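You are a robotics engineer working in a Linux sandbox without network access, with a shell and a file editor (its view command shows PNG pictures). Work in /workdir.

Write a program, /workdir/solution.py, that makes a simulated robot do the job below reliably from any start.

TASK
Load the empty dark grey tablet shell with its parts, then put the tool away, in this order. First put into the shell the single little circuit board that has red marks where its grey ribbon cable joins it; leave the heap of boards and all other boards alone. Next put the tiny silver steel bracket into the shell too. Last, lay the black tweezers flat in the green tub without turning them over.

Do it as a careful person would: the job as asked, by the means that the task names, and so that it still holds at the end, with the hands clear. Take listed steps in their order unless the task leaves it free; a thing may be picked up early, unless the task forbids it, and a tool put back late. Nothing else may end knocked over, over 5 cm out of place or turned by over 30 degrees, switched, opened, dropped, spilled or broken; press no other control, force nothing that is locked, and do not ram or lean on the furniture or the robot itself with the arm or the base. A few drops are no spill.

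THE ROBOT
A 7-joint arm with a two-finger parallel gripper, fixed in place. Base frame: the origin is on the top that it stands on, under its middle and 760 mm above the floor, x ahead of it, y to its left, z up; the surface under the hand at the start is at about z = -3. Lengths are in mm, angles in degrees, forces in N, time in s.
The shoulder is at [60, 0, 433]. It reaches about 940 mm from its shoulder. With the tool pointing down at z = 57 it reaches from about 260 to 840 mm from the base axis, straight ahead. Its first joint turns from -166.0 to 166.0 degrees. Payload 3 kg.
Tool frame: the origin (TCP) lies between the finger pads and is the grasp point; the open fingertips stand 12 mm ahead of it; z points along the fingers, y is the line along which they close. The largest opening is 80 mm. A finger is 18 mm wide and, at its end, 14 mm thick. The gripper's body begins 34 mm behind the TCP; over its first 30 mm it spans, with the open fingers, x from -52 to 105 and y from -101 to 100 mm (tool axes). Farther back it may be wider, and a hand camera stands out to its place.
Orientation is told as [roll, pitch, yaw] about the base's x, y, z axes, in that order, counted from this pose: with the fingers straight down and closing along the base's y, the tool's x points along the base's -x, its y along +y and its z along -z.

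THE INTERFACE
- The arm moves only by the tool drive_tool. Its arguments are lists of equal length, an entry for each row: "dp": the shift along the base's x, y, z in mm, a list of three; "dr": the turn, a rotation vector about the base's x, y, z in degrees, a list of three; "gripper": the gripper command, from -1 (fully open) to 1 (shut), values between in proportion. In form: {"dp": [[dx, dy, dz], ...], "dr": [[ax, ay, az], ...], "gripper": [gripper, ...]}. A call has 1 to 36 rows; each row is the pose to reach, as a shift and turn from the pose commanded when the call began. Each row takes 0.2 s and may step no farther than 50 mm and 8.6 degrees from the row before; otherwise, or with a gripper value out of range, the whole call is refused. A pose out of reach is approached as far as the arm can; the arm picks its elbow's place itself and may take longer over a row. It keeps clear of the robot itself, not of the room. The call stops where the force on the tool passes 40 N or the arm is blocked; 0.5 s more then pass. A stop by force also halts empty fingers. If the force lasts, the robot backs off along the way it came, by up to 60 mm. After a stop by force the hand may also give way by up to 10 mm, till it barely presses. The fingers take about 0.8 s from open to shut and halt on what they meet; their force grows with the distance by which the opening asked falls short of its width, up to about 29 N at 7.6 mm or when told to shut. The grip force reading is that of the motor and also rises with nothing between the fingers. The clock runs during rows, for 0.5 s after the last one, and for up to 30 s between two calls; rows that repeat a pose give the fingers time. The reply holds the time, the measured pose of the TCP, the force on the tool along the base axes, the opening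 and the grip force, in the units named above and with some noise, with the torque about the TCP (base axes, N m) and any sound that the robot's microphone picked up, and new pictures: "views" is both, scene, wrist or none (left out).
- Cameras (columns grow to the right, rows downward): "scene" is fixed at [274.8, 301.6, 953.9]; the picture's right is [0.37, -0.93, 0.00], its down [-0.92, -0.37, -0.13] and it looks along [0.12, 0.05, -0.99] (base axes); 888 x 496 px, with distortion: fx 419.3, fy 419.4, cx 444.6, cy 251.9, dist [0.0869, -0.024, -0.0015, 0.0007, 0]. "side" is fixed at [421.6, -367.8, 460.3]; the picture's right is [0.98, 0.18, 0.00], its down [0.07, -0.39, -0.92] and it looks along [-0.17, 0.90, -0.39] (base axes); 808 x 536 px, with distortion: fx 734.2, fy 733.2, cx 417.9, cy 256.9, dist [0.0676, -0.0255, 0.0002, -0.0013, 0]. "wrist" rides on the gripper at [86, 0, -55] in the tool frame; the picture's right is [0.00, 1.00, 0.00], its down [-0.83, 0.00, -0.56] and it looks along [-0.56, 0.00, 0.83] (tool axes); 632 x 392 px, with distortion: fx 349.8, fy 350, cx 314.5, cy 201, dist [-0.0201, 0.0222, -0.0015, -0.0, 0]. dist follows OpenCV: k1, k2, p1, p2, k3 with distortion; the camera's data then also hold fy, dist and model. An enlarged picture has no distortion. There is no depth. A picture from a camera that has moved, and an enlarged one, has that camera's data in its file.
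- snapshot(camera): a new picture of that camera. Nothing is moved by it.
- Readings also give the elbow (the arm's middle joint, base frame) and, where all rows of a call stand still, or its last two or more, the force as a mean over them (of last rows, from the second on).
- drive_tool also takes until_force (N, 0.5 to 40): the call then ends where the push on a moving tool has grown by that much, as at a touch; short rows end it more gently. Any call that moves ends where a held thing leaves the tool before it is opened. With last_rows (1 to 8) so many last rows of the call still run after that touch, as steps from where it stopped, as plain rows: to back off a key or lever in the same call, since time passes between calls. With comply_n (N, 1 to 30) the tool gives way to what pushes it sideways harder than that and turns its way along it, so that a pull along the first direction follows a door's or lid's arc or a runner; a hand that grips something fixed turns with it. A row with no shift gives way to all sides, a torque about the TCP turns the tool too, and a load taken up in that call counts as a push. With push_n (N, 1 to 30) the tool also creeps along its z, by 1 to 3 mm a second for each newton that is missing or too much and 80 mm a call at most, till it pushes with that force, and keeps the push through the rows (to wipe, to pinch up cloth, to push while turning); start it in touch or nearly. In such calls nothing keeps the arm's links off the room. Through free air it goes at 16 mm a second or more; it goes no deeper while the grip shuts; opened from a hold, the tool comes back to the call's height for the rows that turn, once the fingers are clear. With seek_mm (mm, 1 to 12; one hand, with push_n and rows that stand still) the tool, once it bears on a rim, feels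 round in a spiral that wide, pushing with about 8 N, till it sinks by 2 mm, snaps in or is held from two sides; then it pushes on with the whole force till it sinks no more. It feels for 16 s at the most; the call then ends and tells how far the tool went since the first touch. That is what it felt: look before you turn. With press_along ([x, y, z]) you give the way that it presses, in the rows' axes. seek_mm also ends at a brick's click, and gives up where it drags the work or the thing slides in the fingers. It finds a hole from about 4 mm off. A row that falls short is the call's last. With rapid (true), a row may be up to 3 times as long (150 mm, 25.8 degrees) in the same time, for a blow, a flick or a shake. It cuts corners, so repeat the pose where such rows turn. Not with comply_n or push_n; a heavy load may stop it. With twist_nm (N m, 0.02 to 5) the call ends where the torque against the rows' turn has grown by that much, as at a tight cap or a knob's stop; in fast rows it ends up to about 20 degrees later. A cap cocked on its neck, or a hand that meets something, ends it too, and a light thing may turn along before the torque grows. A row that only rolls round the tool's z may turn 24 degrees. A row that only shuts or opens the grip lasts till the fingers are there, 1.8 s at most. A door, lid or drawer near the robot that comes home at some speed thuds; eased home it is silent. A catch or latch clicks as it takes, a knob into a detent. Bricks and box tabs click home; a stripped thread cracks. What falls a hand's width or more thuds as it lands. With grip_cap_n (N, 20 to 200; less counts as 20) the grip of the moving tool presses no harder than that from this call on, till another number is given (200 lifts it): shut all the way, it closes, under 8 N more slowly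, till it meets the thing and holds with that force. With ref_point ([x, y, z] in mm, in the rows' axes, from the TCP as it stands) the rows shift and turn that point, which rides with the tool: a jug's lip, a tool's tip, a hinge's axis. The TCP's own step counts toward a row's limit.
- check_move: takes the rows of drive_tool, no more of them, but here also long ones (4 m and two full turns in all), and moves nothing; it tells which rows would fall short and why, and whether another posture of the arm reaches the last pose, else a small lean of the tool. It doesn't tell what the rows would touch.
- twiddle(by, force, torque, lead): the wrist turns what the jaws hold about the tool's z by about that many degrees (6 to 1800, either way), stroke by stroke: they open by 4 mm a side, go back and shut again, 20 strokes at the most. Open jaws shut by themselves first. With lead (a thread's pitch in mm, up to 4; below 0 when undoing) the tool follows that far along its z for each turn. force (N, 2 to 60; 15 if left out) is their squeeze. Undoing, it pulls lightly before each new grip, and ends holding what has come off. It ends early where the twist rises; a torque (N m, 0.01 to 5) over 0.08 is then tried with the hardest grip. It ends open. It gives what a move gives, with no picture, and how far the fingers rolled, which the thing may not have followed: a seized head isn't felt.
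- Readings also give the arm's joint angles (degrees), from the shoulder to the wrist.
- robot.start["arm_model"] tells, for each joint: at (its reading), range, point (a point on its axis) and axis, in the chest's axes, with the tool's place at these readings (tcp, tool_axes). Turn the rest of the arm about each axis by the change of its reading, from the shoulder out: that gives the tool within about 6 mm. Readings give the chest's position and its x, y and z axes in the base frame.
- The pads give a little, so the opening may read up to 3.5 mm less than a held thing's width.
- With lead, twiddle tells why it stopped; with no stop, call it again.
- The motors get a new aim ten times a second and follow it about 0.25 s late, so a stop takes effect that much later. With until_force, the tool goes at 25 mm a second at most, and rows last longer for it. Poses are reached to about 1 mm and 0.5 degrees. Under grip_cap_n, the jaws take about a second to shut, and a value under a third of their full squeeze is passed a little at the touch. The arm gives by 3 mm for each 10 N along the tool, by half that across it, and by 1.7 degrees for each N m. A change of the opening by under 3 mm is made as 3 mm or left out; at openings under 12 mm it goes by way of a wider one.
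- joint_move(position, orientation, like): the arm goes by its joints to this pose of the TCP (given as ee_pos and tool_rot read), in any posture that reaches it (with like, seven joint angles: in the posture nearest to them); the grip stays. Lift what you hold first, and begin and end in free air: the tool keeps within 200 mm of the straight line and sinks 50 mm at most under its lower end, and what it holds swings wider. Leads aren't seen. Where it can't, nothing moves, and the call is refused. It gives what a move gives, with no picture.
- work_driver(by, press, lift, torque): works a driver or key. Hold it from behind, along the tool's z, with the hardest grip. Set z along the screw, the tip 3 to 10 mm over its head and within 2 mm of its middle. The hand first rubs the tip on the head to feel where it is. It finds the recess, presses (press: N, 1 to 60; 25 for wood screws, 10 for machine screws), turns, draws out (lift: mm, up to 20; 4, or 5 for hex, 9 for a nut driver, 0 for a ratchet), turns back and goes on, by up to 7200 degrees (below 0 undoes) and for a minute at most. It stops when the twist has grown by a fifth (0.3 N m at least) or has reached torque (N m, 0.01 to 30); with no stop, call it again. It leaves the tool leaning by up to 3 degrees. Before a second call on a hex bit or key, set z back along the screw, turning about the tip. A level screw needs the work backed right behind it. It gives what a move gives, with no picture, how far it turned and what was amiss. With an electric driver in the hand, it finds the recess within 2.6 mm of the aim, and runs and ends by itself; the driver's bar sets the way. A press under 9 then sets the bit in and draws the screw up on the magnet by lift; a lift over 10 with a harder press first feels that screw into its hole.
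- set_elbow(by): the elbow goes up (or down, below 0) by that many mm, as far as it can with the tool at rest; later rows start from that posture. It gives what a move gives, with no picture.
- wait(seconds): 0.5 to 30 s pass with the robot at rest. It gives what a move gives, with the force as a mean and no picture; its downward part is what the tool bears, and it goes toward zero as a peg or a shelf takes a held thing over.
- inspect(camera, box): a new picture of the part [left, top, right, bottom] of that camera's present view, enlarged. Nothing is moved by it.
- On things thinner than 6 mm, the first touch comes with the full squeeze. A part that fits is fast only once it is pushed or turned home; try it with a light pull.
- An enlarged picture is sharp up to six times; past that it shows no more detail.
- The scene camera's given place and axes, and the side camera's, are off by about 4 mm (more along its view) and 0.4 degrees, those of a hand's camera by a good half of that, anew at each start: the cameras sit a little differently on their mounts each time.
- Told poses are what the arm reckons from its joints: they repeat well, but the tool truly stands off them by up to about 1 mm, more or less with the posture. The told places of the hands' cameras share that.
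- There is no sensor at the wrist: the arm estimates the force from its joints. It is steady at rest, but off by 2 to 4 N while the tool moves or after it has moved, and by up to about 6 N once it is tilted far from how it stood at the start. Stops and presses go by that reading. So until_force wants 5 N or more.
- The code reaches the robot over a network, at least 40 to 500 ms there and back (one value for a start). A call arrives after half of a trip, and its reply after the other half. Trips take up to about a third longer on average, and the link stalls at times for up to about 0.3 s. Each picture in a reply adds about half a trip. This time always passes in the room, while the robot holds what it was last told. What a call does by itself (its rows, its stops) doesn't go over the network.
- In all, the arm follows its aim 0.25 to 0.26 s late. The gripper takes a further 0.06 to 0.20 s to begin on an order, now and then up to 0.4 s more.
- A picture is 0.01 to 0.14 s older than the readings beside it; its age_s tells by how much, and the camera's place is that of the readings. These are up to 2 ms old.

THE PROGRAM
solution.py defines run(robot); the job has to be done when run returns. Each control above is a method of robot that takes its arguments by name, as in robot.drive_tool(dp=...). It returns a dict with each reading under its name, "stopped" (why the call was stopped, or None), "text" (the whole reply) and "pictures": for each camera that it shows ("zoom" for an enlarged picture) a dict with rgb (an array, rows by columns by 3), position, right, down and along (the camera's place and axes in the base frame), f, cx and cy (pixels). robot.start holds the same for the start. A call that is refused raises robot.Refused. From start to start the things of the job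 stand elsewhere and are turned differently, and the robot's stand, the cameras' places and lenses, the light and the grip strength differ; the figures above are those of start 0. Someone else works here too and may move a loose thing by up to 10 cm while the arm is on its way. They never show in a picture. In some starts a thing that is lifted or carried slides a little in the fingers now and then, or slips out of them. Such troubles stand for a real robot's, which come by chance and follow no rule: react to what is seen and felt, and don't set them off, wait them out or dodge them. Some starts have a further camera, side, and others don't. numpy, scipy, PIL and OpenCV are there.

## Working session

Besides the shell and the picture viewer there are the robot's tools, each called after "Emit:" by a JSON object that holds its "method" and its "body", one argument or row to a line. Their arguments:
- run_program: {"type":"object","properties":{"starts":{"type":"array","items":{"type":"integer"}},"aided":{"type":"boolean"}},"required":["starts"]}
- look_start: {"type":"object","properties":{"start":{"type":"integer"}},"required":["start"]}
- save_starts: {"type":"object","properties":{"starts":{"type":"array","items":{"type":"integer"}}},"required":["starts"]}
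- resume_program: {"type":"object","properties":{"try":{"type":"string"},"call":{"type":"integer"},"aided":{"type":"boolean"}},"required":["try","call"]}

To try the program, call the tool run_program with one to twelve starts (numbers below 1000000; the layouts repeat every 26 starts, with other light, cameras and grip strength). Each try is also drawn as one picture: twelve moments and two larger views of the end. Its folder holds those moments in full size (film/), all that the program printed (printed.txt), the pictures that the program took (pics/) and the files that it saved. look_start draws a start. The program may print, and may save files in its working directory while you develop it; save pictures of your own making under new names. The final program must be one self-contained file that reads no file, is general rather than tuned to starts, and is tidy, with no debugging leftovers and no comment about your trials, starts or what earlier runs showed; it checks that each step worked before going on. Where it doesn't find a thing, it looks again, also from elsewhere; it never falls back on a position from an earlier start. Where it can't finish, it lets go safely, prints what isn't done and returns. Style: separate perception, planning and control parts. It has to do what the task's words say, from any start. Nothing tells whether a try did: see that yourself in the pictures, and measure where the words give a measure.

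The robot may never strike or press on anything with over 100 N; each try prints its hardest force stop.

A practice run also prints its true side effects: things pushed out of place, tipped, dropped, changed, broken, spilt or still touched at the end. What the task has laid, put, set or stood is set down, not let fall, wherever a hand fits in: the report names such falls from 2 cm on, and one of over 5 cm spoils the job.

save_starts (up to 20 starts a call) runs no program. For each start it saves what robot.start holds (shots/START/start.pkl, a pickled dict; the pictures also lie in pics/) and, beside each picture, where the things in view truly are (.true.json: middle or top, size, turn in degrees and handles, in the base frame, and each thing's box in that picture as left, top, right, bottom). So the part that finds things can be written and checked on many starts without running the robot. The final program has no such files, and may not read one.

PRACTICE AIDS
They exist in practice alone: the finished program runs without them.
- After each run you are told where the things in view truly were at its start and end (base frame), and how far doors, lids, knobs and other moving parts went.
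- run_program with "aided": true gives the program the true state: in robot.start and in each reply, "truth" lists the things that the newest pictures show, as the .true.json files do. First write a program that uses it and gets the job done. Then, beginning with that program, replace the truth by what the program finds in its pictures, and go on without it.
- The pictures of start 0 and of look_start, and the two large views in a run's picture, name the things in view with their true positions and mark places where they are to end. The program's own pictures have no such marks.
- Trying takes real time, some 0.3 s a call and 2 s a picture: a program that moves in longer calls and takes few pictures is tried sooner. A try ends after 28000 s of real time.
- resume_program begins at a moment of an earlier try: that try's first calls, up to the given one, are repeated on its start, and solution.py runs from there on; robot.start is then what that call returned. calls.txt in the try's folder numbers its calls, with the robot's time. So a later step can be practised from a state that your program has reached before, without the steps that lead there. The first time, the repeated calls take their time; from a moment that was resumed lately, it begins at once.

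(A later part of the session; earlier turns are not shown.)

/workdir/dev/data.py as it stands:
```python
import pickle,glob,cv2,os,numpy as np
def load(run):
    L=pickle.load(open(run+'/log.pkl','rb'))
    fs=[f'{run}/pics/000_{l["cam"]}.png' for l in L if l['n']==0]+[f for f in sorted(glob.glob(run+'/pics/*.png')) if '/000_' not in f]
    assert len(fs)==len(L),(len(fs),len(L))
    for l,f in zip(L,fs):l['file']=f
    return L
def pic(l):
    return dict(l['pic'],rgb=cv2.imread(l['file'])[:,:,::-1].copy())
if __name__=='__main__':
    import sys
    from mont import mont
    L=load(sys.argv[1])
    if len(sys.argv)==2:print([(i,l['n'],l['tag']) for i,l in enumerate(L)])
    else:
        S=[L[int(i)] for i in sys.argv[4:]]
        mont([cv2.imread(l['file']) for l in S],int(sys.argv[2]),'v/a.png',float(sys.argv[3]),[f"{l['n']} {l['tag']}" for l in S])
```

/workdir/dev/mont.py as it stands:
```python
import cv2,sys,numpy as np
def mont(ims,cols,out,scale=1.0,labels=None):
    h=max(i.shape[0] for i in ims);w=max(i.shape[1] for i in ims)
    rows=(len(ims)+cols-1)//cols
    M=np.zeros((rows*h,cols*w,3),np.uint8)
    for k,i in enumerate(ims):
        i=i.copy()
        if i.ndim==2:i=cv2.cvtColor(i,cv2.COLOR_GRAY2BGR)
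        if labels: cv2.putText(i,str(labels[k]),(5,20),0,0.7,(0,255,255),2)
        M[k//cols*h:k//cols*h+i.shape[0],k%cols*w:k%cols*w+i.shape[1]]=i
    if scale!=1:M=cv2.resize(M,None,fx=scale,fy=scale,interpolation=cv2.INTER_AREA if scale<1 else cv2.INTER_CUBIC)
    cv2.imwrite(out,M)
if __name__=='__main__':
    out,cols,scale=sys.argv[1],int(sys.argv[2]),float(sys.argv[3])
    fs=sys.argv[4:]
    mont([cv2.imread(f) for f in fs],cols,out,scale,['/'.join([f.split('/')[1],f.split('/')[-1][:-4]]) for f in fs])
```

```bash
cd /workdir && cat src/30_plan.py src/40_control.py
```

```text
# ======================================================================================
# Planning
# ======================================================================================

SHOULDER = np.array([60.0, 0.0, 433.0])
WRIST_BEHIND, WRIST_ASIDE = 207.0, 88.0       # the wrist's centre as seen from the TCP
EASY_STRETCH, FULL_STRETCH = 700.0, 717.0     # from the shoulder to the wrist's centre
NEAREST = 290.0                               # least distance of the TCP from the first axis
WRIST_MIDDLE, WRIST_SWING = 45.0, 150.0       # the hand's yaw, counted from straight outwards
TIP, FINGER_HALF, FINGER_THICKNESS = 12.0, 9.0, 14.0
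EMPTY = 0.5                                   # an opening below this holds nothing
RELEASE_GAP = 5.0
CARRY_HEIGHT, LITTER_HEIGHT = 40.0, 12.0      # of a carried thing's underside; of unnoticed things
MOST_FALL = {BOARD: 14.0, BRACKET: 8.0, TWEEZERS: 5.0}
MOST_ROLL = {BOARD: 20.0, BRACKET: 20.0, TWEEZERS: 4.0}


@dataclass(frozen=True)
class Hold:
    """A way to pinch a thing, in its own axes. The tips have to come within `bite` of its foot."""
    spot: tuple
    yaw: float
    width: float
    gap: float
    bite: float
    cost: float

    @property
    def opening(self):
        return self.width + 2 * self.gap

    def fits(self, width):
        """Whether fingers that stopped at this opening have the thing as planned."""
        return max(EMPTY, self.width - 4) < width < self.width + 3


@dataclass(frozen=True, eq=False)
class Grasp:
    """The hand's pose with the thing between its fingers, where it is taken or set down."""
    thing: Thing
    hold: Hold
    pose: Pose
    cost: float

    def following(self, thing):
        """The same grasp for a slightly different sighting of the thing."""
        turn = wrap(thing.yaw - self.thing.yaw, 180)
        xy = thing.xy + spin(turn) @ (self.pose.at[:2] - self.thing.xy)
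        pose = replace(self.pose, at=np.append(xy, self.pose.at[2]), yaw=self.pose.yaw + turn)
        return replace(self, thing=replace(self.thing, xy=thing.xy, yaw=self.thing.yaw + turn), pose=pose)


def azimuth(at):
    return np.degrees(np.arctan2(at[..., 1] - SHOULDER[1], at[..., 0] - SHOULDER[0]))


def wrist_turn(at, yaw):
    """The hand's yaw relative to the arm, counted from the middle of the last joint's range."""
    return wrap(yaw - azimuth(at) - WRIST_MIDDLE)


def stretch(at, up):
    """Distance from the shoulder to the wrist's centre for a hand whose own z points along `up`."""
    arm = at + WRIST_BEHIND * up - SHOULDER
    along = np.sum(arm * up, axis=-1)
    return np.hypot(along, np.sqrt(np.sum(arm * arm, axis=-1) - along ** 2) - WRIST_ASIDE)


def reach_cost(at, yaw, up):
    """For many poses at once: zero for a comfortable one, infinite for one the arm can't take."""
    length, swing = stretch(at, up), np.abs(wrist_turn(at, yaw))
    too_near = np.linalg.norm(at[:, :2] - SHOULDER[:2], axis=1) < NEAREST
    cost = 0.025 * np.maximum(0, length - EASY_STRETCH) ** 2 + 0.02 * np.maximum(0, swing - 100)
    return np.where((length > FULL_STRETCH) | (swing > WRIST_SWING) | too_near, np.inf, cost)


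def blocks(thing):
    """The thing as upright blocks: x, y, yaw, half length, half width, corner radius, top."""
    length, width, height = SIZE[thing.kind]
    a, b = length / 2, width / 2
    if thing.kind in (SHELL, TUB):
        end, side = (20, 5) if thing.kind == SHELL else (2, 2)
        parts = [(s * (a - end), 0, end, b, 0, height) for s in (-1, 1)]
        parts += [(0, s * (b - side), a, side, 0, height) for s in (-1, 1)]
    else:
        parts = [(0, 0, a, b, {SHAKER: a, SPONGE: 7}.get(thing.kind, 0), height)]
    if thing.kind == BOARD:
        parts.append((a + RIBBON_LENGTH / 2, 0, RIBBON_LENGTH / 2, RIBBON_WIDTH / 2, 0, height))
    if thing.kind == CONSOLE:
        parts.append((*STOP_BUTTON, 32, 32, 32, 105))
    return [(*thing.to_base(p[:2]), thing.yaw, *p[2:5], thing.z + p[5]) for p in parts]


def obstacles(things, above):
    """The blocks of these things, and of the robot's plinth, that rise above a height."""
    found = [b for thing in things for b in blocks(thing) if b[-1] > above + 1]
    return np.array(found + [(0, 0, 0, 170, 170, 0, 105)], float)


def beside(points, solid):
    """Level distance from each point to each block; below zero over or in it."""
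    dx, dy = points[..., 0, None] - solid[:, 0], points[..., 1, None] - solid[:, 1]
    c, s = np.cos(np.radians(solid[:, 2])), np.sin(np.radians(solid[:, 2]))
    radius = solid[:, 5]
    u = np.abs(c * dx + s * dy) - solid[:, 3] + radius
    v = np.abs(c * dy - s * dx) - solid[:, 4] + radius
    return np.hypot(np.maximum(u, 0), np.maximum(v, 0)) + np.minimum(np.maximum(u, v), 0) - radius


def clearance(points, solid):
    """Least distance between a set of points and the blocks; below zero where they overlap."""
    return np.maximum(beside(points, solid), points[..., 2, None] - solid[:, 6]).min(axis=(-2, -1))


def finger_points(width, opening):
    """Points, in hand axes, on the space that the fingers sweep between two openings."""
    across = np.linspace(width / 2, opening / 2 + FINGER_THICKNESS, 8)
    one = np.vstack([grid(np.linspace(-FINGER_HALF, FINGER_HALF, 5), across, [-TIP]),
                     grid([-FINGER_HALF, FINGER_HALF], across[-1:], [0, 9]),
                     grid([-10, 0, 10], [across[-1] + 6], [15]),
                     grid([-11, 0, 11], [across[-1] + 12], [22])])
    return np.vstack([one, one * [1, -1, 1]])


BODY_POINTS = np.vstack([
    grid([-21, 0, 21], np.linspace(-101, 101, 35), [34]),
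    grid([-32, 32], np.linspace(-101, 101, 15), [85]),
    grid([54], [-20, 0, 20], [58]),
    grid([-84, -97], [-15, 0, 15], [44]),
    grid([-72, -113], [-15, 0, 15], [60]),
])


def hand_cost(pose, fingers, solid):
    """Grows as the hand nears an obstacle; infinite where it would touch one."""
    turn = pose.turn
    tips = clearance(turn.apply(fingers) + pose.at, solid)
    body = turn.apply(BODY_POINTS) + pose.at
    room = min(clearance(body, solid), body[:, 2].min())
    if tips < 0.5 or room < 4:
        return np.inf
    return 8.0 / tips ** 1.5 + 60.0 / room ** 1.5


def holds(thing):
    """The ways to pinch a thing, each with a cost that tells how far it is from the ideal."""
    bite = 3.3 if thing.z == FLOOR[SPONGE] else 0.5
    if thing.kind == BOARD:
        ways = [Hold((x, 0), 0, 44, gap, bite, (x - 2) ** 2 / 40 + extra)
                for x in (2, 5, 8, 11, -2, -5, -8, -11) for gap, extra in ((6, 0), (4, 0.5), (2.5, 2))]
        ways += [Hold((0, y), 90 + skew, 26, gap + abs(skew) / 6, bite,
                      3 + 0.4 * abs(abs(y) - 15) + extra + abs(skew) / 1.5)
                 for y in (-17, -15.5, -13, 13, 15.5, 17) for gap, extra in ((5, 0), (2.5, 2))
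                 for skew in (0, -6, 6, -12, 12)]
    elif thing.kind == BRACKET:
        # Only by its ends: across its width the angled section would roll over between the pads.
        ways = [Hold((0, y), 90, 26, gap, bite, y * y / 10 + extra)
                for y in (0, -2, 2, -4, 4) for gap, extra in ((5, 0), (2.5, 2))]
    else:
        ways = [Hold((x, 0), skew, 4, gap + abs(skew) / 5, 5.0,
                     (x + 5) ** 2 / 400 + extra + abs(skew) / 3)
                for x in (-5, -15, 5, -25, 15, -35, 25, -45, 35, -52, 45)
                for gap, extra in ((8, 0), (4.5, 1.5)) for skew in (0, -12, 12, -24, 24)]
    return [replace(way, yaw=way.yaw + flip) for way in ways for flip in (0, 180)]


def hand_turns(yaw, pitch, roll):
    """Rotation matrices of the hand for arrays of angles."""
    angles = np.column_stack(np.broadcast_arrays(roll, pitch, yaw))
    return Rotation.from_euler("xyz", angles, degrees=True).as_matrix()


def pinch_point(pitch):
    """Where on the pads, in hand axes, a thing is taken: towards their lower edge if they lean."""
    return np.column_stack(np.broadcast_arrays(np.clip(pitch / 3.2, -8, 8), 0.0, -TIP))


def grasp_options(thing, others):
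    """Yields workable grasps of the thing, each with a floor under its own and all later costs."""
    solid = obstacles(others, thing.z)
    pitch, roll = grid(np.arange(-40, 41, 4), np.arange(-12, 13, 4)).T
    options = []
    for hold in holds(thing):
        yaw = thing.yaw + hold.yaw
        turns = hand_turns(yaw, pitch, roll)
        at = np.append(thing.to_base(hold.spot), 0) - np.einsum("nij,nj->ni", turns, pinch_point(pitch))
        at[:, 2] = thing.z - (turns[:, 2] @ finger_points(hold.width, hold.opening).T).min(axis=1)
        cost = hold.cost + 0.12 * np.abs(pitch) + 0.5 * np.abs(roll) + reach_cost(at, yaw, turns[:, :, 2])
        level = (hold.width + hold.gap + FINGER_THICKNESS) * np.abs(turns[:, 2, 1]) <= hold.bite
        options += [Grasp(thing, hold, Pose(at[i], yaw, pitch[i], roll[i]), cost[i])
                    for i in np.flatnonzero(level & np.isfinite(cost))]
    for grasp in sorted(options, key=lambda option: option.cost):
        crowding = hand_cost(grasp.pose, finger_points(grasp.hold.width, grasp.hold.opening), solid)
        if np.isfinite(crowding):
            yield grasp.cost, replace(grasp, cost=grasp.cost + crowding)


def ribbon_end(board):
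    return board.to_base([SIZE[BOARD][0] / 2 + RIBBON_LENGTH, 0])


def lies_in(thing, home):
    """Whether the thing is wholly within its home and off the rim."""
    return home.covers(thing.outline(), -3) and (thing.kind != BOARD or home.covers(ribbon_end(thing)))


def berths(kind, home, others):
    """Places on the floor of `home` with room for a thing of this kind: (cost, thing), best first."""
    spots = grid(np.arange(-56, 57, 7), np.arange(-49, 50, 7), np.arange(0, 360, 10))
    turns = spin(spots[:, 2]).transpose(2, 1, 0)

    def laid(points):
        return np.atleast_2d(points) @ turns + spots[:, None, :2]

    sample = Thing(kind, np.zeros(2), 0.0)
    margins = (FLAT[home.kind] - np.abs(laid(sample.outline()))).min(axis=(1, 2))
    if kind == BOARD:
        margins = np.minimum(margins, (SHELL_INSIDE - np.abs(laid(ribbon_end(sample)))).min(axis=(1, 2)))
    undersides = laid(grid(np.linspace(-0.5, 0.5, 9), [-0.5, 0, 0.5]) * SIZE[kind][:2])
    undersides = np.insert(home.to_base(undersides), 2, FLOOR[home.kind], axis=2)
    margins = np.minimum(margins, clearance(undersides, obstacles(others, FLOOR[home.kind])) - 6)
    costs = np.hypot(spots[:, 0], spots[:, 1]) / 40 + 20 / (np.abs(margins) + 4)
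    order = [i for i in np.argsort(costs) if margins[i] >= 0]
    return [(costs[i], Thing(kind, home.to_base(spots[i, :2]), home.yaw + spots[i, 2], FLOOR[home.kind]))
            for i in order[:150] + order[150::1 + len(order) // 700]]


def in_hand(grasp, points):
    """Points given in the held thing's axes, in those of the hand. The pads square up what they pinch."""
    turn = hand_turns(90 * round(grasp.hold.yaw / 90), grasp.pose.pitch, 0)[0]
    return (points - np.append(grasp.hold.spot, 0)) @ turn + pinch_point(grasp.pose.pitch)


def hanging(grasp):
    """The underside of a lifted thing in hand axes. A ribbon droops, and so do tweezers held off centre."""
    kind, spot = grasp.thing.kind, grasp.hold.spot[0]
    points = grid(np.linspace(-0.5, 0.5, 9), [-0.5, 0.5], [0]) * SIZE[kind]
    if kind == BOARD:
        x = np.arange(20, 141, 12)
        points = np.vstack([points, np.column_stack([x, 0 * x, np.interp(x, [13, 75, 135], [0, -26, -60])])])
    if kind == TWEEZERS:
        slope = np.interp(spot, [-60, -25, -5, 25], [-0.2, 0, 0, 0.45])
        points[:, 2] = np.minimum(0, slope * (points[:, 0] - spot))
    return in_hand(grasp, points)


def plan_release(grasp, places, others):
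    """The best way to set the held thing down at one of the places, or None."""
    if not places:
        return None
    kind, hold, floor = grasp.thing.kind, grasp.hold, places[0][1].z
    held = in_hand(grasp, grid([-0.5, 0.5], [-0.5, 0.5], [0]) * SIZE[kind])
    fingers = finger_points(hold.width, hold.width + 2 * RELEASE_GAP)

    tilt, roll = grid(np.arange(-20, 21, 4), np.arange(-20, 21, 4)).T
    leans = hand_turns(0, grasp.pose.pitch + tilt, roll)
    middle = leans @ held.mean(axis=0)
    lowest = (leans[:, 2] @ np.vstack([held, fingers]).T).min(axis=1)
    fall = middle[:, 2] - lowest
    allowed = np.flatnonzero((fall <= MOST_FALL[kind]) & (np.abs(roll) <= MOST_ROLL[kind]))

    place, lean = grid(range(len(places)), allowed).astype(int).T
    yaw = np.array([thing.yaw for _, thing in places])[place] + 90 * round(hold.yaw / 90)
    xy = np.array([thing.xy for _, thing in places])[place]
    at = np.column_stack([xy - np.einsum("ijn,nj->ni", spin(yaw), middle[lean, :2]), floor - lowest[lean]])
    up = np.column_stack([np.einsum("ijn,nj->ni", spin(yaw), leans[lean, :2, 2]), leans[lean, 2, 2]])
    twist = np.abs(wrist_turn(at, yaw) - wrist_turn(grasp.pose.at, grasp.pose.yaw))
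    costs = (np.array([cost for cost, _ in places])[place] + reach_cost(at, yaw, up) + twist / 200
             + (0.6 * fall + 0.1 * np.hypot(tilt, roll))[lean])

    solid = obstacles(others, floor)
    best, limit = None, np.inf
    for i in np.argsort(costs)[:400]:
        if costs[i] >= limit:
            break
        pose = Pose(at[i], yaw[i], grasp.pose.pitch + tilt[lean[i]], roll[lean[i]])
        cost = costs[i] + hand_cost(pose, fingers, solid)
        if cost < limit:
            best, limit = Grasp(places[place[i]][1], hold, pose, cost), cost
    return best


def plan_transfer(thing, places, others):
    """The grasp that is best for taking the thing and setting it down at one of the places, or None."""
    best, limit, releases = None, np.inf, {}
    for least, grasp in grasp_options(thing, others) if places else ():
        if least + places[0][0] >= limit or len(releases) > 80:
            break
        key = (round(grasp.hold.yaw / 90), grasp.pose.pitch, *np.round(np.array(grasp.hold.spot) / 10))
        if key not in releases:
            releases[key] = plan_release(grasp, places, others)
        if releases[key] and grasp.cost + releases[key].cost < limit:
            best, limit = grasp, grasp.cost + releases[key].cost
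    return best


def plan_sweep(first, middle):
    """Spots from which views cover the bench around its middle, those near `first` first."""
    spots = [first + step for step in grid(range(-3, 4), range(-3, 4)) * 230]
    near = [xy for xy in spots if distance(xy, middle) < 430 and 330 < np.linalg.norm(xy) < 980]
    return sorted(near, key=lambda xy: distance(xy, first))


def plan_view(thing, height, quarter_turns):
    """A reachable pose at this height whose camera shows the thing over one of its corners."""
    spot = np.append(thing.xy, thing.z)
    back = 0.55 * (height - thing.z + 55) - 86
    outward = azimuth(spot)
    swing = wrap(thing.yaw + 45 - outward, 90) + 90 * quarter_turns - WRIST_MIDDLE
    yaw = outward + WRIST_MIDDLE + np.clip(swing, 10 - WRIST_SWING, WRIST_SWING - 10)
    at = np.array([*(spot[:2] - back * spin(yaw)[:, 0]), height])
    radial = np.array([*spin(azimuth(at))[:, 0], 0.0])
    at += radial * max(0.0, NEAREST + 10 - np.linalg.norm(at[:2] - SHOULDER[:2]))
    upright = Rotation.from_euler("z", yaw, degrees=True)
    for step in itertools.count():
        lean = Rotation.from_rotvec(np.cross(radial, [0, 0, 1]) * min(2 * step, 24), degrees=True)
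        place = spot + lean.apply(at - spot) - radial * 10 * max(0, step - 12)
        if stretch(place, lean.apply([0, 0, 1])) <= EASY_STRETCH:
            roll, pitch, yaw = (lean * upright).as_euler("xyz", degrees=True)
            return Pose(place, yaw, pitch, roll)


def plan_path(start, goal, step, turn_step=7.0):
    """Poses from start to goal that swing round the base and keep the wrist within its range."""
    def polar(pose):
        swing = wrist_turn(pose.at, pose.yaw)
        lean = spin(swing) @ (pose.roll, pose.pitch)
        return np.array([distance(pose.at[:2], SHOULDER[:2]), azimuth(pose.at), pose.at[2], swing, *lean])

    first, change = polar(start), polar(goal) - polar(start)
    arc = np.radians(change[1]) * (first[0] + max(change[0], 0))
    length = np.linalg.norm([change[0], arc, change[2]])
    angle = abs(change[1] + change[3]) + np.hypot(change[4], change[5])
    count = int(max(length / step, angle / turn_step)) + 1
    shares = np.ones(count) if count < 3 or step < 5 else np.r_[0.33, 0.67, np.ones(count - 2), 0.67, 0.33]
    path = []
    for share in np.cumsum(shares) / shares.sum():
        radius, bearing, z, swing, *lean = first + share * change
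        roll, pitch = spin(-swing) @ lean
        xy = SHOULDER[:2] + radius * spin(bearing)[:, 0]
        path.append(Pose(np.array([*xy, z]), bearing + WRIST_MIDDLE + swing, pitch, roll))
    return path




def skim(path, load, hand, solid):
    """The path, leant and raised just enough to be in reach and clear."""
    points = np.vstack([load, hand])

    def heights(pose, leans):
        turns = hand_turns(pose.yaw, *leans.T)
        placed = points @ turns.transpose(0, 2, 1) + np.append(pose.at[:2], 0)
        tops = np.where(beside(placed, solid) < 9, solid[:, 6], LITTER_HEIGHT).max(axis=2)
        z = np.maximum((tops + 5 - placed[..., 2]).max(axis=1), CARRY_HEIGHT + TIP)
        return z, stretch(np.column_stack([np.tile(pose.at[:2], (len(z), 1)), z]), turns[:, :, 2])

    changes, chosen = grid(np.arange(-30, 31, 5), np.arange(-30, 31, 5)), []
    for pose in path:
        leans = changes + (pose.pitch, pose.roll)
        z, length = heights(pose, leans)
        cost = z + (changes ** 2).sum(axis=1) / 60 + 30 * np.maximum(length - FULL_STRETCH + 3, 0)
        chosen.append(leans[cost.argmin()])
    leans = ndimage.uniform_filter1d(np.array(chosen), 3, axis=0, mode="nearest")
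    z = ndimage.maximum_filter1d([heights(pose, lean[None])[0][0] for pose, lean in zip(path, leans)], 3)
    z = np.minimum(np.maximum.accumulate(z), np.maximum.accumulate(z[::-1])[::-1])
    return [Pose(np.append(pose.at[:2], height), pose.yaw, *lean) for pose, height, lean in zip(path, z, leans)]


def plan_carry(start, grasp, release, others):
    """Poses that take the held thing to above its place, kept low so that it can never fall far."""
    start, goal = start.at_height(0), release.pose.at_height(0)
    hand = np.vstack([finger_points(grasp.hold.width, grasp.hold.width)[::3], BODY_POINTS[::3]])
    ways = []
    for via in (start, replace(goal, at=start.at), replace(start, at=goal.at)):
        if abs(wrist_turn(via.at, via.yaw)) <= WRIST_SWING + 5:
            path = plan_path(start, via, 15) + plan_path(via, goal, 15)
            ways.append(skim(path, hanging(grasp), hand, obstacles(others, 0)))

    def risk(way):
        excess = np.array([pose.at[2] for pose in way]) - CARRY_HEIGHT - TIP
        arriving = np.array([distance(pose.at[:2], goal.at[:2]) < 140 for pose in way])
        return np.sum(3 + excess * (1 + 4 * arriving))

    return min(ways, key=risk)


# ======================================================================================
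# Control
# ======================================================================================

FULLY_OPEN = 80.0
MAX_ROWS = 36
BRISK, CAREFUL, SLOW, CREEP = 40.0, 22.0, 5.0, 0.6      # mm for each row
TOUCH_FORCE, GUARD_FORCE = 5.5, 9.0
SPONGE_DEPTH, SPONGE_FORCE = 4.5, 12.0                  # the tips dent the sponge, for a deep grip


class Mishap(Exception):
    """A step went wrong in a way that calls for a fresh look and another attempt."""


class Impasse(Exception):
    """A step can't be done."""


class Arm:
    """Moves the hand and the fingers and keeps the newest readings."""

    def __init__(self, robot):
        self.robot = robot
        self.reading = robot.start
        self.opening = FULLY_OPEN

    @property
    def pose(self):
        roll, pitch, yaw = self.reading["tool_rot"]
        return Pose(np.array(self.reading["ee_pos"], float), yaw, pitch, roll)

    @property
    def width(self):
        return self.reading["width"]

    def _drive(self, poses, openings, **options):
        """Runs the rows; returns why they were stopped, or None."""
        now = self.pose
        self.reading = self.robot.drive_tool(
            dp=[(pose.at - now.at).tolist() for pose in poses],
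            dr=[(pose.turn * now.turn.inv()).as_rotvec(degrees=True).tolist() for pose in poses],
            gripper=[float(1 - 2 * opening / FULLY_OPEN) for opening in openings], **options)
        return self.reading["stopped"]

    def _follow(self, goals, step, **options):
        path = []
        for goal in goals:
            path += plan_path(path[-1] if path else self.pose, goal, step)
        for first in range(0, len(path), MAX_ROWS):
            rows = path[first:first + MAX_ROWS]
            stopped = self._drive(rows, [self.opening] * len(rows), **options)
            if stopped and "left the tool" in stopped:
                raise Mishap("it slipped")
            if stopped:
                return stopped
        return None

    def limber_up(self):
        """Turns the last joint to the middle of its range and raises the elbow, whatever the first posture."""
        pose, turn = self.pose, self.reading["joint angles"][6] + WRIST_MIDDLE
        rows = [replace(pose, yaw=pose.yaw + share * turn) for share in np.linspace(0, 1, 2 + int(abs(turn) / 7))]
        self._drive(rows, [self.opening] * len(rows))
        self.reading = self.robot.set_elbow(by=200)

    def move(self, *goals, step=BRISK):
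        """Goes through the poses in free air."""
        stopped = self._follow(goals, step)
        if stopped:
            raise Mishap(stopped)

    def check_at(self, pose):
        if distance(self.pose.at, pose.at) > 6:
            raise Mishap("the arm fell short")

    def travel(self, goal, height, step=BRISK):
        """Goes to the pose, crossing over no lower than the height."""
        now = self.pose
        way = [pose.at_height(height) for pose in (now, goal) if pose.at[2] < height - 2]
        self.move(*way, goal, step=step)

    def feel(self, goal, step, force):
        """Goes towards the pose until something is touched; tells whether the move ended early."""
        return self._follow([goal], step, until_force=force) is not None

    def work_fingers(self, gently_to, then, contact):
        """Moves the fingers in small steps to one opening, then on to another.

        A hand that leans sideways rises or sinks with them, until they meet the thing at the opening
        `contact`, so that its lower finger stays at one height."""
        count = max(1, int(abs(gently_to - self.width) / 3.2))
        steps = np.clip([*np.linspace(self.width, gently_to, count + 1)[1:], then, then, then], 0, FULLY_OPEN)
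        rise = (np.maximum(steps, contact) - max(self.width, contact)) / 2
        rise *= abs(np.sin(np.radians(self.pose.roll)))
        self.opening = then
        poses = [self.pose.raised(by) for by in rise]
        if self._drive(poses, steps):
            self._drive(poses[-3:], steps[-3:])

    def pinch(self, grasp):
        """Comes down around the thing and shuts the fingers on it."""
        pose, width, self.opening = grasp.pose, grasp.hold.width, grasp.hold.opening
        self.move(pose.raised(45), pose.raised(42), step=CAREFUL)
        self.check_at(pose.raised(42))
        if self.feel(pose.raised(4), SLOW, GUARD_FORCE):
            raise Mishap("something is in the fingers' way")
        if grasp.thing.z == FLOOR[SPONGE]:
            self.move(pose.raised(0.3), step=SLOW)
            self.work_fingers(width + 2.5, width + 2.5, width)
            self.feel(pose.raised(-SPONGE_DEPTH), 1.5, SPONGE_FORCE)
        else:
            self.feel(pose.raised(-8), CREEP, TOUCH_FORCE)
            self.move(self.pose.raised(0.5))
        self.work_fingers(width - 3, 0, width)

    def still_holds(self):
        self.reading = self.robot.wait(seconds=1)
        return self.width > EMPTY

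    def lower(self, pose):
        """Brings the held thing down until it rests."""
        if self.width <= EMPTY:
            raise Mishap("it slipped")
        if self.feel(pose.raised(5), SLOW, GUARD_FORCE) and self.pose.at[2] > pose.at[2] + 25:
            raise Mishap("something is in the way")
        self.feel(pose.raised(-8), CREEP, TOUCH_FORCE)
        self.move(self.pose.raised(1))

    def unhand(self, hold):
        """Opens the fingers a little and draws them up off the thing."""
        opening = hold.width + 2 * RELEASE_GAP
        self.work_fingers(opening, opening, hold.width)
        self.move(self.pose.raised(15), step=SLOW)
        self.move(self.pose.raised(35), step=CAREFUL)
        self.opening = FULLY_OPEN
```

```bash
cd /workdir && cat src/50_job.py dev/spy.py dev/dev.sh dev/mk.sh dev/summ.py
```

```text
class Eyes:
    """Takes pictures and frees them of each camera's tint and of the wrist camera's mounting error."""

    def __init__(self, robot, arm):
        self.robot, self.arm = robot, arm
        scene, wrist = (robot.start["pictures"][camera] for camera in ("scene", "wrist"))
        self.overview = Picture(scene, colour_cast(scene["rgb"]))
        self.cast = colour_cast(wrist["rgb"])
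        self.mount_error = find_mount_error(wrist, arm.pose, arm.width)

    def look(self):
        pose = self.arm.pose
        data = self.robot.snapshot(camera="wrist")["pictures"]["wrist"]
        picture = Picture(data, self.cast, pose.turn.apply(self.mount_error))
        for finger in on_fingers(FINGER_HULL, pose, self.arm.width):
            picture.hide(finger)
        return picture


# ======================================================================================
# The job
# ======================================================================================

STEPS = ((BOARD, SHELL), (BRACKET, SHELL), (TWEEZERS, TUB))
ATTEMPTS = 7
CLEAR_HEIGHT, WIDE_HEIGHT, SURVEY_HEIGHT = 135.0, 220.0, 270.0


class Job:
    def __init__(self, robot):
        self.arm = Arm(robot)
        self.eyes = Eyes(robot, self.arm)
        self.bench = Bench(self.eyes.overview)
        self.held = None

    def view(self, thing, height, quarter_turns=0):
        self.arm.travel(plan_view(thing, height, quarter_turns), min(height, WIDE_HEIGHT))
        return self.eyes.look()

    def leads(self, kind):
        """Where the thing may be: its last place, then whatever looks like it in a sweep of the bench."""
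        last = self.bench.guess(kind)
        if last.score > 0:
            yield last
        for xy in plan_sweep(last.xy, self.bench.middle):
            picture = self.view(Thing(kind, xy, 0.0), SURVEY_HEIGHT)
            if kind in (BOARD, BRACKET):
                self.bench.spot(picture, SPONGE, xy, 2 * STRAY)
            yield from self.bench.candidates(picture, kind, xy, 2 * STRAY)[:2]

    def locate(self, kind):
        """Finds the thing and measures its place from near by."""
        height = CLEAR_HEIGHT if kind in PARTS else WIDE_HEIGHT
        for lead in self.leads(kind):
            for quarter_turns in (0, 1, -1):
                thing = self.bench.update(self.view(lead, height, quarter_turns), lead)
                if thing and distance(thing.xy, lead.xy) < 45:
                    return thing
                lead = thing or lead
        raise Impasse(f"the {kind} can't be found")

    def plan(self, kind, home):
        others = self.bench.others(kind)
        grasp = plan_transfer(self.bench.known[kind], berths(kind, self.bench.known[home], others), others)
        if grasp is None:
            raise Impasse(f"there is no way to take the {kind}")
        return grasp

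    def take(self, grasp):
        """Pinches the thing, after a last look that it is still there."""
        kind, arm = grasp.thing.kind, self.arm
        arm.travel(grasp.pose.raised(75), CLEAR_HEIGHT)
        seen = self.bench.spot(self.eyes.look(), kind, grasp.thing.xy, STRAY)
        if seen and kind == TWEEZERS:           # from straight above, their thin ends can't be made out
            seen = replace(seen, xy=seen.to_base([seen.to_own(grasp.thing.xy)[0], 0]))
        if seen and seen.shift_from(grasp.thing) > 8:
            raise Mishap("it has moved")
        if seen:
            grasp = grasp.following(seen)
        arm.pinch(grasp)
        if not grasp.hold.fits(arm.width):
            arm.unhand(grasp.hold)
            raise Mishap("the fingers missed it")
        self.held = grasp
        arm.move(arm.pose.raised(9), step=SLOW)

    def deliver(self, home):
        """Carries the held thing to its home and sets it down there."""
        grasp, arm = self.held, self.arm
        kind = grasp.thing.kind
        others = self.bench.others(kind)
        release = plan_release(grasp, berths(kind, self.bench.known[home], others), others)
        if release is None:
            self.put_back()
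            raise Mishap(f"the {home} can't be reached with this grip")
        self.carry(release)
        picture = self.eyes.look()
        picture.hide(arm.pose.turn.apply(hanging(grasp)) + arm.pose.at)
        if self.bench.has_moved(picture, home):
            raise Mishap(f"the {home} has moved")
        self.set_down(release)

    def carry(self, release):
        path = plan_carry(self.arm.pose, self.held, release, self.bench.others(release.thing.kind))
        self.arm.move(*path, step=CAREFUL)
        self.arm.check_at(path[-1])

    def set_down(self, release):
        self.arm.lower(release.pose)
        self.held, self.bench.known[release.thing.kind] = None, release.thing
        self.arm.unhand(release.hold)

    def put_back(self):
        self.carry(self.held)
        self.set_down(self.held)

    def take_stock(self):
        """After a mishap: notes where a thing that is no longer in the fingers was lost."""
        if self.held and not self.arm.still_holds():
            kind = self.held.thing.kind
            self.bench.known[kind] = replace(self.held.thing, xy=self.arm.pose.at[:2], z=0.0)
            self.arm.unhand(self.held.hold)
            self.held = None

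    def put(self, kind, home):
        """Works until the thing is seen lying in its home."""
        for _ in range(ATTEMPTS):
            try:
                self.take_stock()
                container = self.locate(home)
                if not self.held:
                    if lies_in(self.locate(kind), container):
                        return
                    self.take(self.plan(kind, home))
                self.deliver(home)
            except Mishap as mishap:
                print(f"Another attempt for the {kind}: {mishap}")
        raise Impasse(f"the {kind} won't go into the {home}")

    def finish(self):
        """Leaves the hand empty and clear of everything."""
        self.take_stock()
        if self.held:
            self.put_back()
        self.arm.move(self.arm.pose.at_height(WIDE_HEIGHT))


def run(robot):
    job, to_do = Job(robot), list(STEPS)
    job.arm.limber_up()
    try:
        while to_do:
            job.put(*to_do[0])
            to_do.pop(0)
    except Impasse as impasse:
        print(f"Stopping: {impasse}.")
    job.finish()
    for kind, home in to_do:
        print(f"Not done: the {kind} is not in the {home}.")
    if not to_do:
        print("Done: board and bracket are in the shell, and the tweezers lie in the tub.")


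import pickle,time,sys,traceback
NAMES={'returned board':(BOARD,0),'steel bracket':(BRACKET,0),'tweezers':(TWEEZERS,180),'tablet shell':(SHELL,90),'green pass tub inside':(TUB,90),'screw shaker':(SHAKER,0)}
def _tag():
    f=sys._getframe(2);o=[];k=None
    while f:
        if isinstance(f.f_locals.get('self'),(Job,Arm)) and f.f_code.co_name[0]!='_':
            o.append(f.f_code.co_name);k=k or f.f_locals.get('kind')
        f=f.f_back
    return '.'.join(x for x in o[::-1] if x not in('put','move'))+' '+str(k)
class Spy:
    def __init__(s,robot):
        s.r=robot;s.start=robot.start;s.Refused=robot.Refused;s.T={};s.log=[];s.tag='start';s.n=0;s.w=80;s.src=None;s.note('start',robot.start)
    def note(s,name,r):
        seen=[]
        for t in r.get('truth',[]):
            if t['name']=='sponge':
                c=np.array(t['centre'])
                if abs(c[2]-16)>1.5 or np.linalg.norm(c-s.__dict__.get('sp',c))>3:print('   SPONGE',c)
                s.sp=c
            if t['name'] in NAMES:
                k,o=NAMES[t['name']];c=t.get('centre',t.get('top'));seen.append(k)
                z=t['foot_top_z'][0] if k in(BOARD,BRACKET) else 0
                if k==TWEEZERS:z=c[2]-4
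                new=Thing(k,np.array(c[:2]),t['yaw']+o,z,t.get('tilt',0))
                if k in s.T and (new.shift_from(s.T[k])>2.5 or abs(new.z-s.T[k].z)>2):print('   TRUTH',show(new),'by',round(new.shift_from(s.T[k])))
                s.T[k]=new
        if BOARD in s.T and SPONGE not in s.T:b=s.T[BOARD];s.T[SPONGE]=Thing(SPONGE,b.to_base([0,-20]),b.yaw+90)
        for cam,p in r.get('pictures',{}).items():
            s.log.append(dict(n=s.n,cam=cam,tag=s.tag,seen=seen,pic={k:v for k,v in p.items() if k!='rgb'},T={k:(*t.xy,t.yaw,t.z,t.score) for k,t in s.T.items()},width=s.w,src=s.src or cam,found=[]))
        if 'ee_pos' in r and name!='snapshot':
            s.w=r['width']
            print(s.n,s.tag,r['time'],np.round(r['ee_pos'],1).tolist(),np.round(r['tool_rot']).astype(int).tolist(),'Fz',r['wrist_force'][2],'w',r['width'],r['grasp_force'],'q',round(r['joint angles'][3]),round(r['joint angles'][6]),(r['stopped'] or '')[:60],[l for l in r['text'].split('\n') if 'sound' in l or 'short' in l or 'heard' in l] or '')
    def __getattr__(s,name):
        def f(**kw):
            s.n+=1;s.src=kw.get('camera');s.tag=_tag()
            r=getattr(s.r,name)(**kw);s.note(name,r);return r
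        return f
def show(t):return f'{t.kind} {t.xy.round(1)} yaw {wrap(t.yaw):.0f} z {t.z} s {t.score:.2f}'
_run=run
def run(robot):
    R=Spy(robot);cand=Bench.candidates
    def candidates(self,picture,kind,*a):
        found=cand(self,picture,kind,*a);t=R.T.get(kind)
        R.log[-1]['found']+=[(x.kind,*x.xy,x.yaw,x.z,x.score) for x in found[:1]]
        print('   SEEN',R.n,show(found[0]) if found else kind+' NONE',*(['err',round(distance(found[0].xy,t.xy) if kind==SHAKER else found[0].shift_from(t),1)] if found and t else []),[round(float(x.score),2) for x in found[1:3]] or '')
        return found
    Bench.candidates=candidates
    def logged(name):
        g=globals()[name]
        def f(*a):
            r=g(*a)
            if r and sys._getframe(1).f_code.co_name!='plan_transfer':print('   PLAN',name,r.hold.spot,r.hold.yaw,r.hold.gap,r.pose.at.round(1),round(wrap(r.pose.yaw)),r.pose.pitch,r.pose.roll,'cost',round(r.cost,1),show(r.thing))
            return r
        globals()[name]=f
    logged('plan_transfer');logged('plan_release')
    try:_run(R)
    except Exception:print('CRASH',traceback.format_exc())
    R.snapshot(camera='scene')
    print('CPU',round(time.process_time()))
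    pickle.dump(R.log,open('log.pkl','wb'))
    print('\n'*3+' '*3000)
bash dev/mk.sh; cat sol.py dev/spy.py > solution.py; python3 -c "import solution"
cat src/1*.py src/2*.py src/3*.py src/4*.py $(ls src/5*.py 2>/dev/null) > sol.py
import sys,glob,re
for pat in sys.argv[1:]:
  for run in sorted(glob.glob('runs/%03d_*'%int(pat))):
    L=[l.rstrip() for l in open(run+'/printed.txt') if l.strip()];o=[];best={}
    for l in L:
        m=re.match(r'   SEEN (\d+) (\w+[ a-z]*?) (NONE|\[.*?\] yaw \S+ z (\S+) s (\S+)(?: err (\S+))?)',l)
        if m:
            if m[1]!='0' and m[2]!='screw shaker':best.setdefault(m[2],[]).append('#%s-'%m[1] if m[3]=='NONE' else m[5].lstrip('0')+('/%.0f'%float(m[6]) if m[6] else ''))
        elif re.match(r'\d',l):
            if any(w in l for w in('left','short','heard','blocked','passed')):o.append(re.sub(r'Fz.*? q','q',l)[:190])
        elif 'SPONGE' in l or not l.startswith('   '):o.append(l.strip()[:4] if l.startswith('Done') else l.strip()[:150])
    print(run[5:],'; '.join(k[:3]+' '+' '.join(v) for k,v in best.items()));print('    ',' | '.join(o)[:900])
```

View /workdir/start0/pics/000_scene.png

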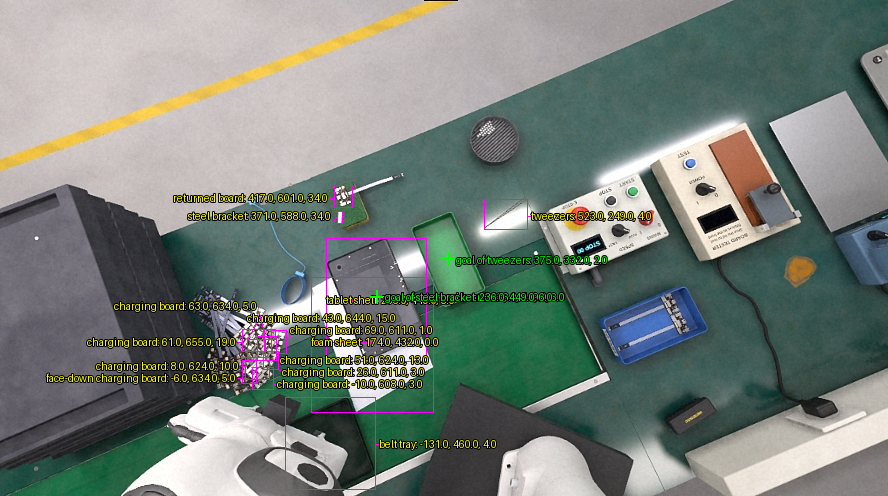

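```bash
cd /workdir && ls runs runs/015_start10 && cat runs/015_start10/printed.txt | cut -c1-170 | head -70; cat dev/show.py dev/plan_all.py dev/ds.py
```

```text
runs:
003_start0
004_start0
005_start1
005_start11
005_start20
006_start20
007_start3
008_start2
008_start8
009_start32
009_start35
009_start39
009_start42
009_start43
009_start45
009_start46
009_start49
009_start50
009_start51
010_start2
010_start32
010_start39
010_start42
011_start0
011_start4
012_start4
013_start4
014_start0
014_start10
014_start4
014_start5
014_start6
014_start7
015_start1
015_start10
015_start12
015_start15
015_start7
015_start9
016_start21

runs/015_start10:
calls.txt
film
film.png
log.pkl
pics
printed.txt
solution.py
0 start 0.0 [447.4, 149.2, 262.0] [0, 0, 0] Fz 0.0 w 79.9 0.1 q 153 21  
   SEEN 0 tub [373.5 336.6] yaw 45 z 0.0 s 0.91 err 5.6 
   SEEN 0 shell [257.  435.1] yaw 47 z 0.0 s 0.70 err 4.9 
   SEEN 0 belt console NONE 
   SEEN 0 sponge [403.6 591.2] yaw 45 z 0.0 s 0.52 err 4.4 
   SEEN 0 screw shaker [303.9  32.2] yaw -45 z 0.0 s 0.72 err 474.3 [0.7, 0.69]
   SEEN 0 tweezers [560.3 474.5] yaw -93 z 0.0 s 0.86 err 4.7 
1 limber_up None 13.1 [447.7, 149.0, 261.8] [0, 0, 66] Fz -0.4 w 79.9 0.0 q 153 -45  
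2 limber_up None 14.4 [447.7, 148.9, 261.8] [0, 0, 66] Fz -0.4 w 79.9 0.1 q 153 -45  
3 locate.view.travel shell 17.3 [257.9, 369.7, 220.3] [0, 0, 92] Fz 1.4 w 79.9 0.1 q 153 -27  
   SEEN 4 shell [256.6 431. ] yaw 47 z 0.0 s 0.70 err 2.2 
5 locate.view.travel board 21.3 [404.0, 589.9, 134.9] [0, 0, 90] Fz -0.3 w 79.9 0.1 q 93 -22  
   SEEN 6 sponge [403.5 584.7] yaw 45 z 0.0 s 0.59 err 2.3 
   SEEN 6 board [418.  601.4] yaw -45 z 32.0 s 1.17 err 1.1 [1.13]
   SEEN 6 bracket [393.5 559.3] yaw 2 z 32.0 s 0.71 err 1.3 
   PLAN plan_transfer (-2, 0) 180 6 [416.6 602.8  44. ] 135 0.0 0.0 cost 1.9 board [418.  601.4] yaw -45 z 32.0 s 1.17
7 take.travel board 32.3 [416.7, 604.2, 119.7] [0, 0, 135] Fz 0.3 w 79.9 0.1 q 86 -63  
   SEEN 8 board [417.6 601.4] yaw -44 z 32.0 s 1.20 err 1.0 [1.18, 0.64]
9 take.pinch board 36.0 [415.9, 601.8, 85.0] [0, 0, 136] Fz -0.3 w 56.0 0.2 q 85 -63  
10 take.pinch.feel board 39.0 [416.5, 603.0, 47.8] [0, 0, 136] Fz 0.5 w 56.0 0.1 q 81 -63  
11 take.pinch board 40.2 [416.1, 603.0, 44.7] [0, 0, 136] Fz 0.8 w 56.0 0.0 q 81 -63  
12 take.pinch.work_fingers board 42.4 [416.1, 602.9, 44.7] [0, 0, 136] Fz 0.1 w 46.1 0.1 q 81 -63  
13 take.pinch.feel board 44.1 [416.6, 603.4, 41.8] [0, 0, 136] Fz 3.8 w 46.1 0.2 q 80 -63  
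14 take.pinch.work_fingers board 46.0 [415.7, 603.2, 41.4] [0, 0, 136] Fz 4.0 w 43.0 26.7 q 80 -63  
   TRUTH board [417. 601.] yaw -45 z 39.0 s 1.00 by 1
   TRUTH bracket [391. 559.] yaw -180 z 32.0 s 0.00 by 3
15 take board 47.6 [415.6, 602.8, 48.9] [0, 0, 136] Fz 0.6 w 43.0 26.3 q 81 -63  
   PLAN plan_release (-2, 0) 180 6 [226.  399.5  15. ] -153 0.0 0.0 cost 4.1 board [227.7 400.4] yaw 27 z 3.0 s 0.00
   TRUTH board [349. 519.] yaw -49 z -1.0 s 164.00 by 107
16 deliver.carry board 52.9 [343.1, 538.6, 55.5] [0, 15, 161] Fz 0.8 w 0.0 19.8 q 106 -59 stopped in row 14: the held thing left the tool; the command 
Another attempt for the board: it slipped
17 take_stock.still_holds board 54.9 [343.6, 539.0, 55.9] [0, 15, 161] Fz 1.0 w 0.0 20.0 q 106 -59  
18 take_stock.unhand.work_fingers board 59.9 [343.6, 539.0, 55.7] [0, 15, 160] Fz 1.0 w 54.0 0.2 q 106 -59  
19 take_stock.unhand board 62.0 [343.5, 539.2, 71.0] [0, 15, 161] Fz 0.5 w 54.0 0.1 q 107 -60  
20 take_stock.unhand board 63.4 [343.5, 539.0, 106.2] [0, 15, 161] Fz 0.5 w 54.0 0.1 q 110 -62  
21 locate.view.travel shell 68.3 [259.3, 366.4, 219.7] [0, 0, 92] Fz 1.6 w 79.9 0.1 q 153 -29  
   SEEN 22 shell [256.6 431. ] yaw 47 z 0.0 s 0.60 err 2.2 
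23 locate.view.travel board 71.9 [343.7, 519.8, 135.1] [0, 0, 91] Fz 0.3 w 79.9 0.1 q 116 -20  
   SEEN 24 sponge [402.4 584. ] yaw 45 z 0.0 s 0.54 err 2.9 [0.37]
   SEEN 24 board NONE 
   SEEN 24 bracket [392.3 558.6] yaw 0 z 32.0 s 0.83 err 1.5 
25 locate.view.travel board 78.2 [361.9, 540.0, 135.6] [0, 0, -179] Fz 1.2 w 79.9 0.2 q 109 -99  
   SEEN 26 shell NONE 
   SEEN 26 board NONE 
   SEEN 26 bracket [392.  559.7] yaw 0 z 32.0 s 0.98 err 2.0 
27 locate.view.travel board 87.3 [325.5, 538.9, 135.1] [0, 0, 0] Fz 1.9 w 79.9 0.0 q 114 59  
   SEEN 28 sponge [400.7 585.2] yaw 45 z 0.0 s 0.58 err 2.7 [0.41]
   SEEN 28 board NONE 
   SEEN 28 bracket [392.2 558.5] yaw 0 z 32.0 s 0.84 err 1.3 [0.62]
29 locate.leads.view.travel board 93.2 [277.0, 473.1, 269.6] [0, 0, 46] Fz 0.5 w 79.9 0.1 q 133 20  
   SEEN 30 sponge [401.  584.7] yaw 44 z 0.0 s 0.54 err 3.5 [0.37]
   SEEN 30 board NONE 
31 locate.leads.view.travel board 99.9 [47.9, 473.2, 269.5] [0, 0, 45] Fz 1.1 w 79.9 0.0 q 142 48  
   SEEN 32 sponge NONE 
   SEEN 32 board NONE 
33 locate.leads.view.travel board 106.4 [278.8, 243.5, 269.9] [0, 0, 45] Fz 1.7 w 79.9 0.0 q 168 9  
   SEEN 34 sponge NONE 
   SEEN 34 board NONE 
35 locate.leads.view.travel board 113.0 [508.0, 473.8, 270.4] [0, 0, 45] Fz 0.7 w 79.9 0.1 q 103 -4  
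   SEEN 36 sponge [401.4 584.2] yaw 45 z 0.0 s 0.69 err 3.0 [0.45]
   SEEN 36 board NONE 
37 locate.leads.view.travel board 118.8 [507.9, 243.1, 269.7] [0, 0, 45] Fz 1.1 w 79.9 0.1 q 135 -20  
   SEEN 38 sponge NONE 
   SEEN 38 board NONE 
39 locate.leads.view.travel board 125.8 [358.9, 18.5, 270.0] [0, 0, 45] Fz 0.2 w 79.9 0.1 q 172 -26  
   SEEN 40 sponge NONE 
   SEEN 40 board NONE 
41 locate.leads.view.travel board 130.8 [508.4, 13.3, 270.3] [0, 0, 45] Fz 0.7 w 79.9 0.1 q 147 -42  
   SEEN 42 sponge NONE 
   SEEN 42 board NONE 
import sys;sys.path.insert(0,'dev')
from ds import *
# usage: show.py cols scale run:n run:n ...
ims=[];labs=[]
for a in sys.argv[3:]:
    r,ns=a.split(':');run=glob.glob('runs/%03d_start%s'%(int(r.split('s')[0]),r.split('s')[1]))[0]
    for l,P,T in items(run,None,('wrist','scene')):
        if str(l['n']) in ns.split(',') and not(l['n']==0 and l['cam']=='wrist'):
            im=cv2.imread(l['file'])
            for k,x,y,yaw,z,s in l.get('found',[]):
                t=Thing(k,np.array([x,y]),yaw,z);px=P.project(np.c_[t.to_base(corners(SIZE[k][0]/2+2,SIZE[k][1]/2+2)),np.full(4,z+PATTERNS[k].height)]).astype(np.int32)
                cv2.polylines(im,[px],True,(0,255,255),1);cv2.putText(im,'%.2f'%s,tuple(map(int,px[0])),0,.4,(0,255,255),1)
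            ims.append(im if im.shape[1]==632 else cv2.resize(im,(632,353),interpolation=cv2.INTER_AREA));labs.append(l['name'])
mont(ims,int(sys.argv[1]),'v/a.png',float(sys.argv[2]),labs)
from ds import *
import time
for s in map(int,sys.argv[1:]) if sys.argv[1:] else range(26):
    T=layout(s);o=f'{s:2d} ';t0=time.time();tc=0
    for k,h in((BOARD,SHELL),(BRACKET,SHELL),(TWEEZERS,TUB)):
        ot=[x for x in T.values() if x.kind!=k];pl=berths(k,T[h],ot);g=plan_transfer(T[k],pl,ot)
        if not g:o+='| NONE ';continue
        r=plan_release(g,pl,ot);T[k]=r.thing;t1=time.time();w=plan_carry(g.pose,g,r,ot);tc+=time.time()-t1
        zs=[p.at[2]-12 for p in w];zh=[p.at[2]-12 for p in w if T[h].covers(p.at[:2],20)];st=max(stretch(p.at,p.turn.apply([0,0,1])) for p in w)
        o+=f'| {g.hold.spot[0]},{g.hold.spot[1]} {g.pose.pitch:.0f},{g.pose.roll:.0f}>{r.pose.pitch:.0f},{r.pose.roll:.0f} n{len(w)} z{max(zs):.0f}/{max(zh):.0f} L{max(np.hypot(p.pitch,p.roll) for p in w):.0f}'+(f' S{st:.0f} ' if st>716 else ' ')
    print(o,round(time.time()-t0),round(tc))
import sys,glob,pickle,json;sys.path.insert(0,'.');sys.path.insert(0,'dev')
from sol import *
from data import load,pic
from mont import mont
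def hand(p):
    C=np.array([p['right'],p['down'],p['along']]).T
    s=pickle.load(open('shots/0/start.pkl','rb')) if not hasattr(hand,'M') else None
    if s:
        w=s['pictures']['wrist'];R0=Rotation.from_euler('xyz',s['tool_rot'],degrees=True).as_matrix()
        hand.M=R0.T@np.array([w['right'],w['down'],w['along']]).T;hand.o=R0.T@(np.array(w['position'])-s['ee_pos'])
    R=Rotation.from_matrix(C@np.linalg.inv(hand.M));r,pi,y=R.as_euler('xyz',degrees=True)
    return Pose(np.array(p['position'])-R.apply(hand.o),y,pi,r)
def items(pattern='runs/0*',tags=None,cams=('wrist',)):
    for run in sorted(glob.glob(pattern)):
        try:L=load(run)
        except Exception as e:continue
        w=[l for l in L if l['cam']=='wrist'][0];err=find_mount_error(pic(w),hand(w['pic']),80)
        cw=colour_cast(pic(w)['rgb']);cs=colour_cast(pic(L[0])['rgb'])
        for l in L:
            if l['cam'] not in cams or (tags and not any(t in l['tag'] for t in tags)):continue
            if l['cam']=='wrist':
                h=hand(l['pic']);P=Picture(pic(l),cw,h.turn.apply(err));l['hand']=h
                for f in on_fingers(FINGER_HULL,h,l['width']):P.hide(f)
            else:P=Picture(pic(l),cs)
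            l['err']=err;l['name']=run[5:].replace('_start','s')+':'+str(l['n'])
            yield l,P,{k:Thing(k,np.array(v[:2]),v[2],v[3],v[4]) for k,v in l['T'].items()}
def patch(P,t,z,hx,hy,cell):
    x,y=np.meshgrid(np.arange(-hx,hx+1e-6,cell),np.arange(hy,-hy-1e-6,-cell))
    xy=t.to_base(np.dstack([x,y]));px=P.project(np.dstack([xy,np.full_like(x,z)])).astype(np.float32)
    return cv2.remap(P.rgb,px,None,cv2.INTER_CUBIC).clip(0,255).astype(np.uint8)[:,:,::-1].copy()
NAMES={'returned board':(BOARD,0),'steel bracket':(BRACKET,0),'tweezers':(TWEEZERS,180),'tablet shell':(SHELL,90),'green pass tub inside':(TUB,90),'screw shaker':(SHAKER,0)}
def fix(T,b):
    T[CONSOLE]=Thing(CONSOLE,b.to_base([501,-287]),b.yaw+180);T.setdefault(SHAKER,Thing(SHAKER,b.to_base([365,-10]),0));return T
def layout(s):
    T={}
    for f in('scene','wrist','side'):
      for t in json.load(open(f'shots/{s}/pics/000_{f}.true.json'))['things']:
        if t['name'] in NAMES:
            k,o=NAMES[t['name']];T[k]=Thing(k,np.array(t.get('centre',t.get('top'))[:2]),t['yaw']+o,32. if k in(BOARD,BRACKET) else 0.)
    b=T[BOARD];T[SPONGE]=Thing(SPONGE,b.to_base([0,-20]),b.yaw+90);return fix(T,b)
def scenes():
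    for s in range(26):
        d=pickle.load(open(f'shots/{s}/start.pkl','rb'))['pictures']['scene'];yield dict(name=f'shot{s}',tag='scene',cam='scene'),Picture(d,colour_cast(d['rgb'])),layout(s)
def fixed(*a,**k):
    for l,P,T in items(*a,**k):
        s=T[SPONGE];yield l,P,fix(T,Thing(BOARD,s.to_base([20,0]),s.yaw-90))
def visible(P,t):
    xy=t.to_base(grid(np.linspace(-.5,.5,7),np.linspace(-.5,.5,7))*SIZE[t.kind][:2]);px=P.project(np.c_[xy,np.full(49,t.z+PATTERNS[t.kind].height)]).astype(np.float32)
    return float(cv2.remap(P.usable,px[None],None,cv2.INTER_NEAREST).mean())
def draw(P,things,cols=((255,255,0),(0,0,255),(255,0,255),(255,0,255),(255,0,255))):
    im=P.rgb.astype(np.uint8)[:,:,::-1].copy()
    for t,c in zip(things,cols):cv2.polylines(im,[P.project(np.c_[t.outline(),np.full(4,t.z+PATTERNS[t.kind].height)]).astype(np.int32)],True,c,1)
    return cv2.resize(im,(632,392),interpolation=cv2.INTER_AREA) if im.shape[1]!=632 else im
```

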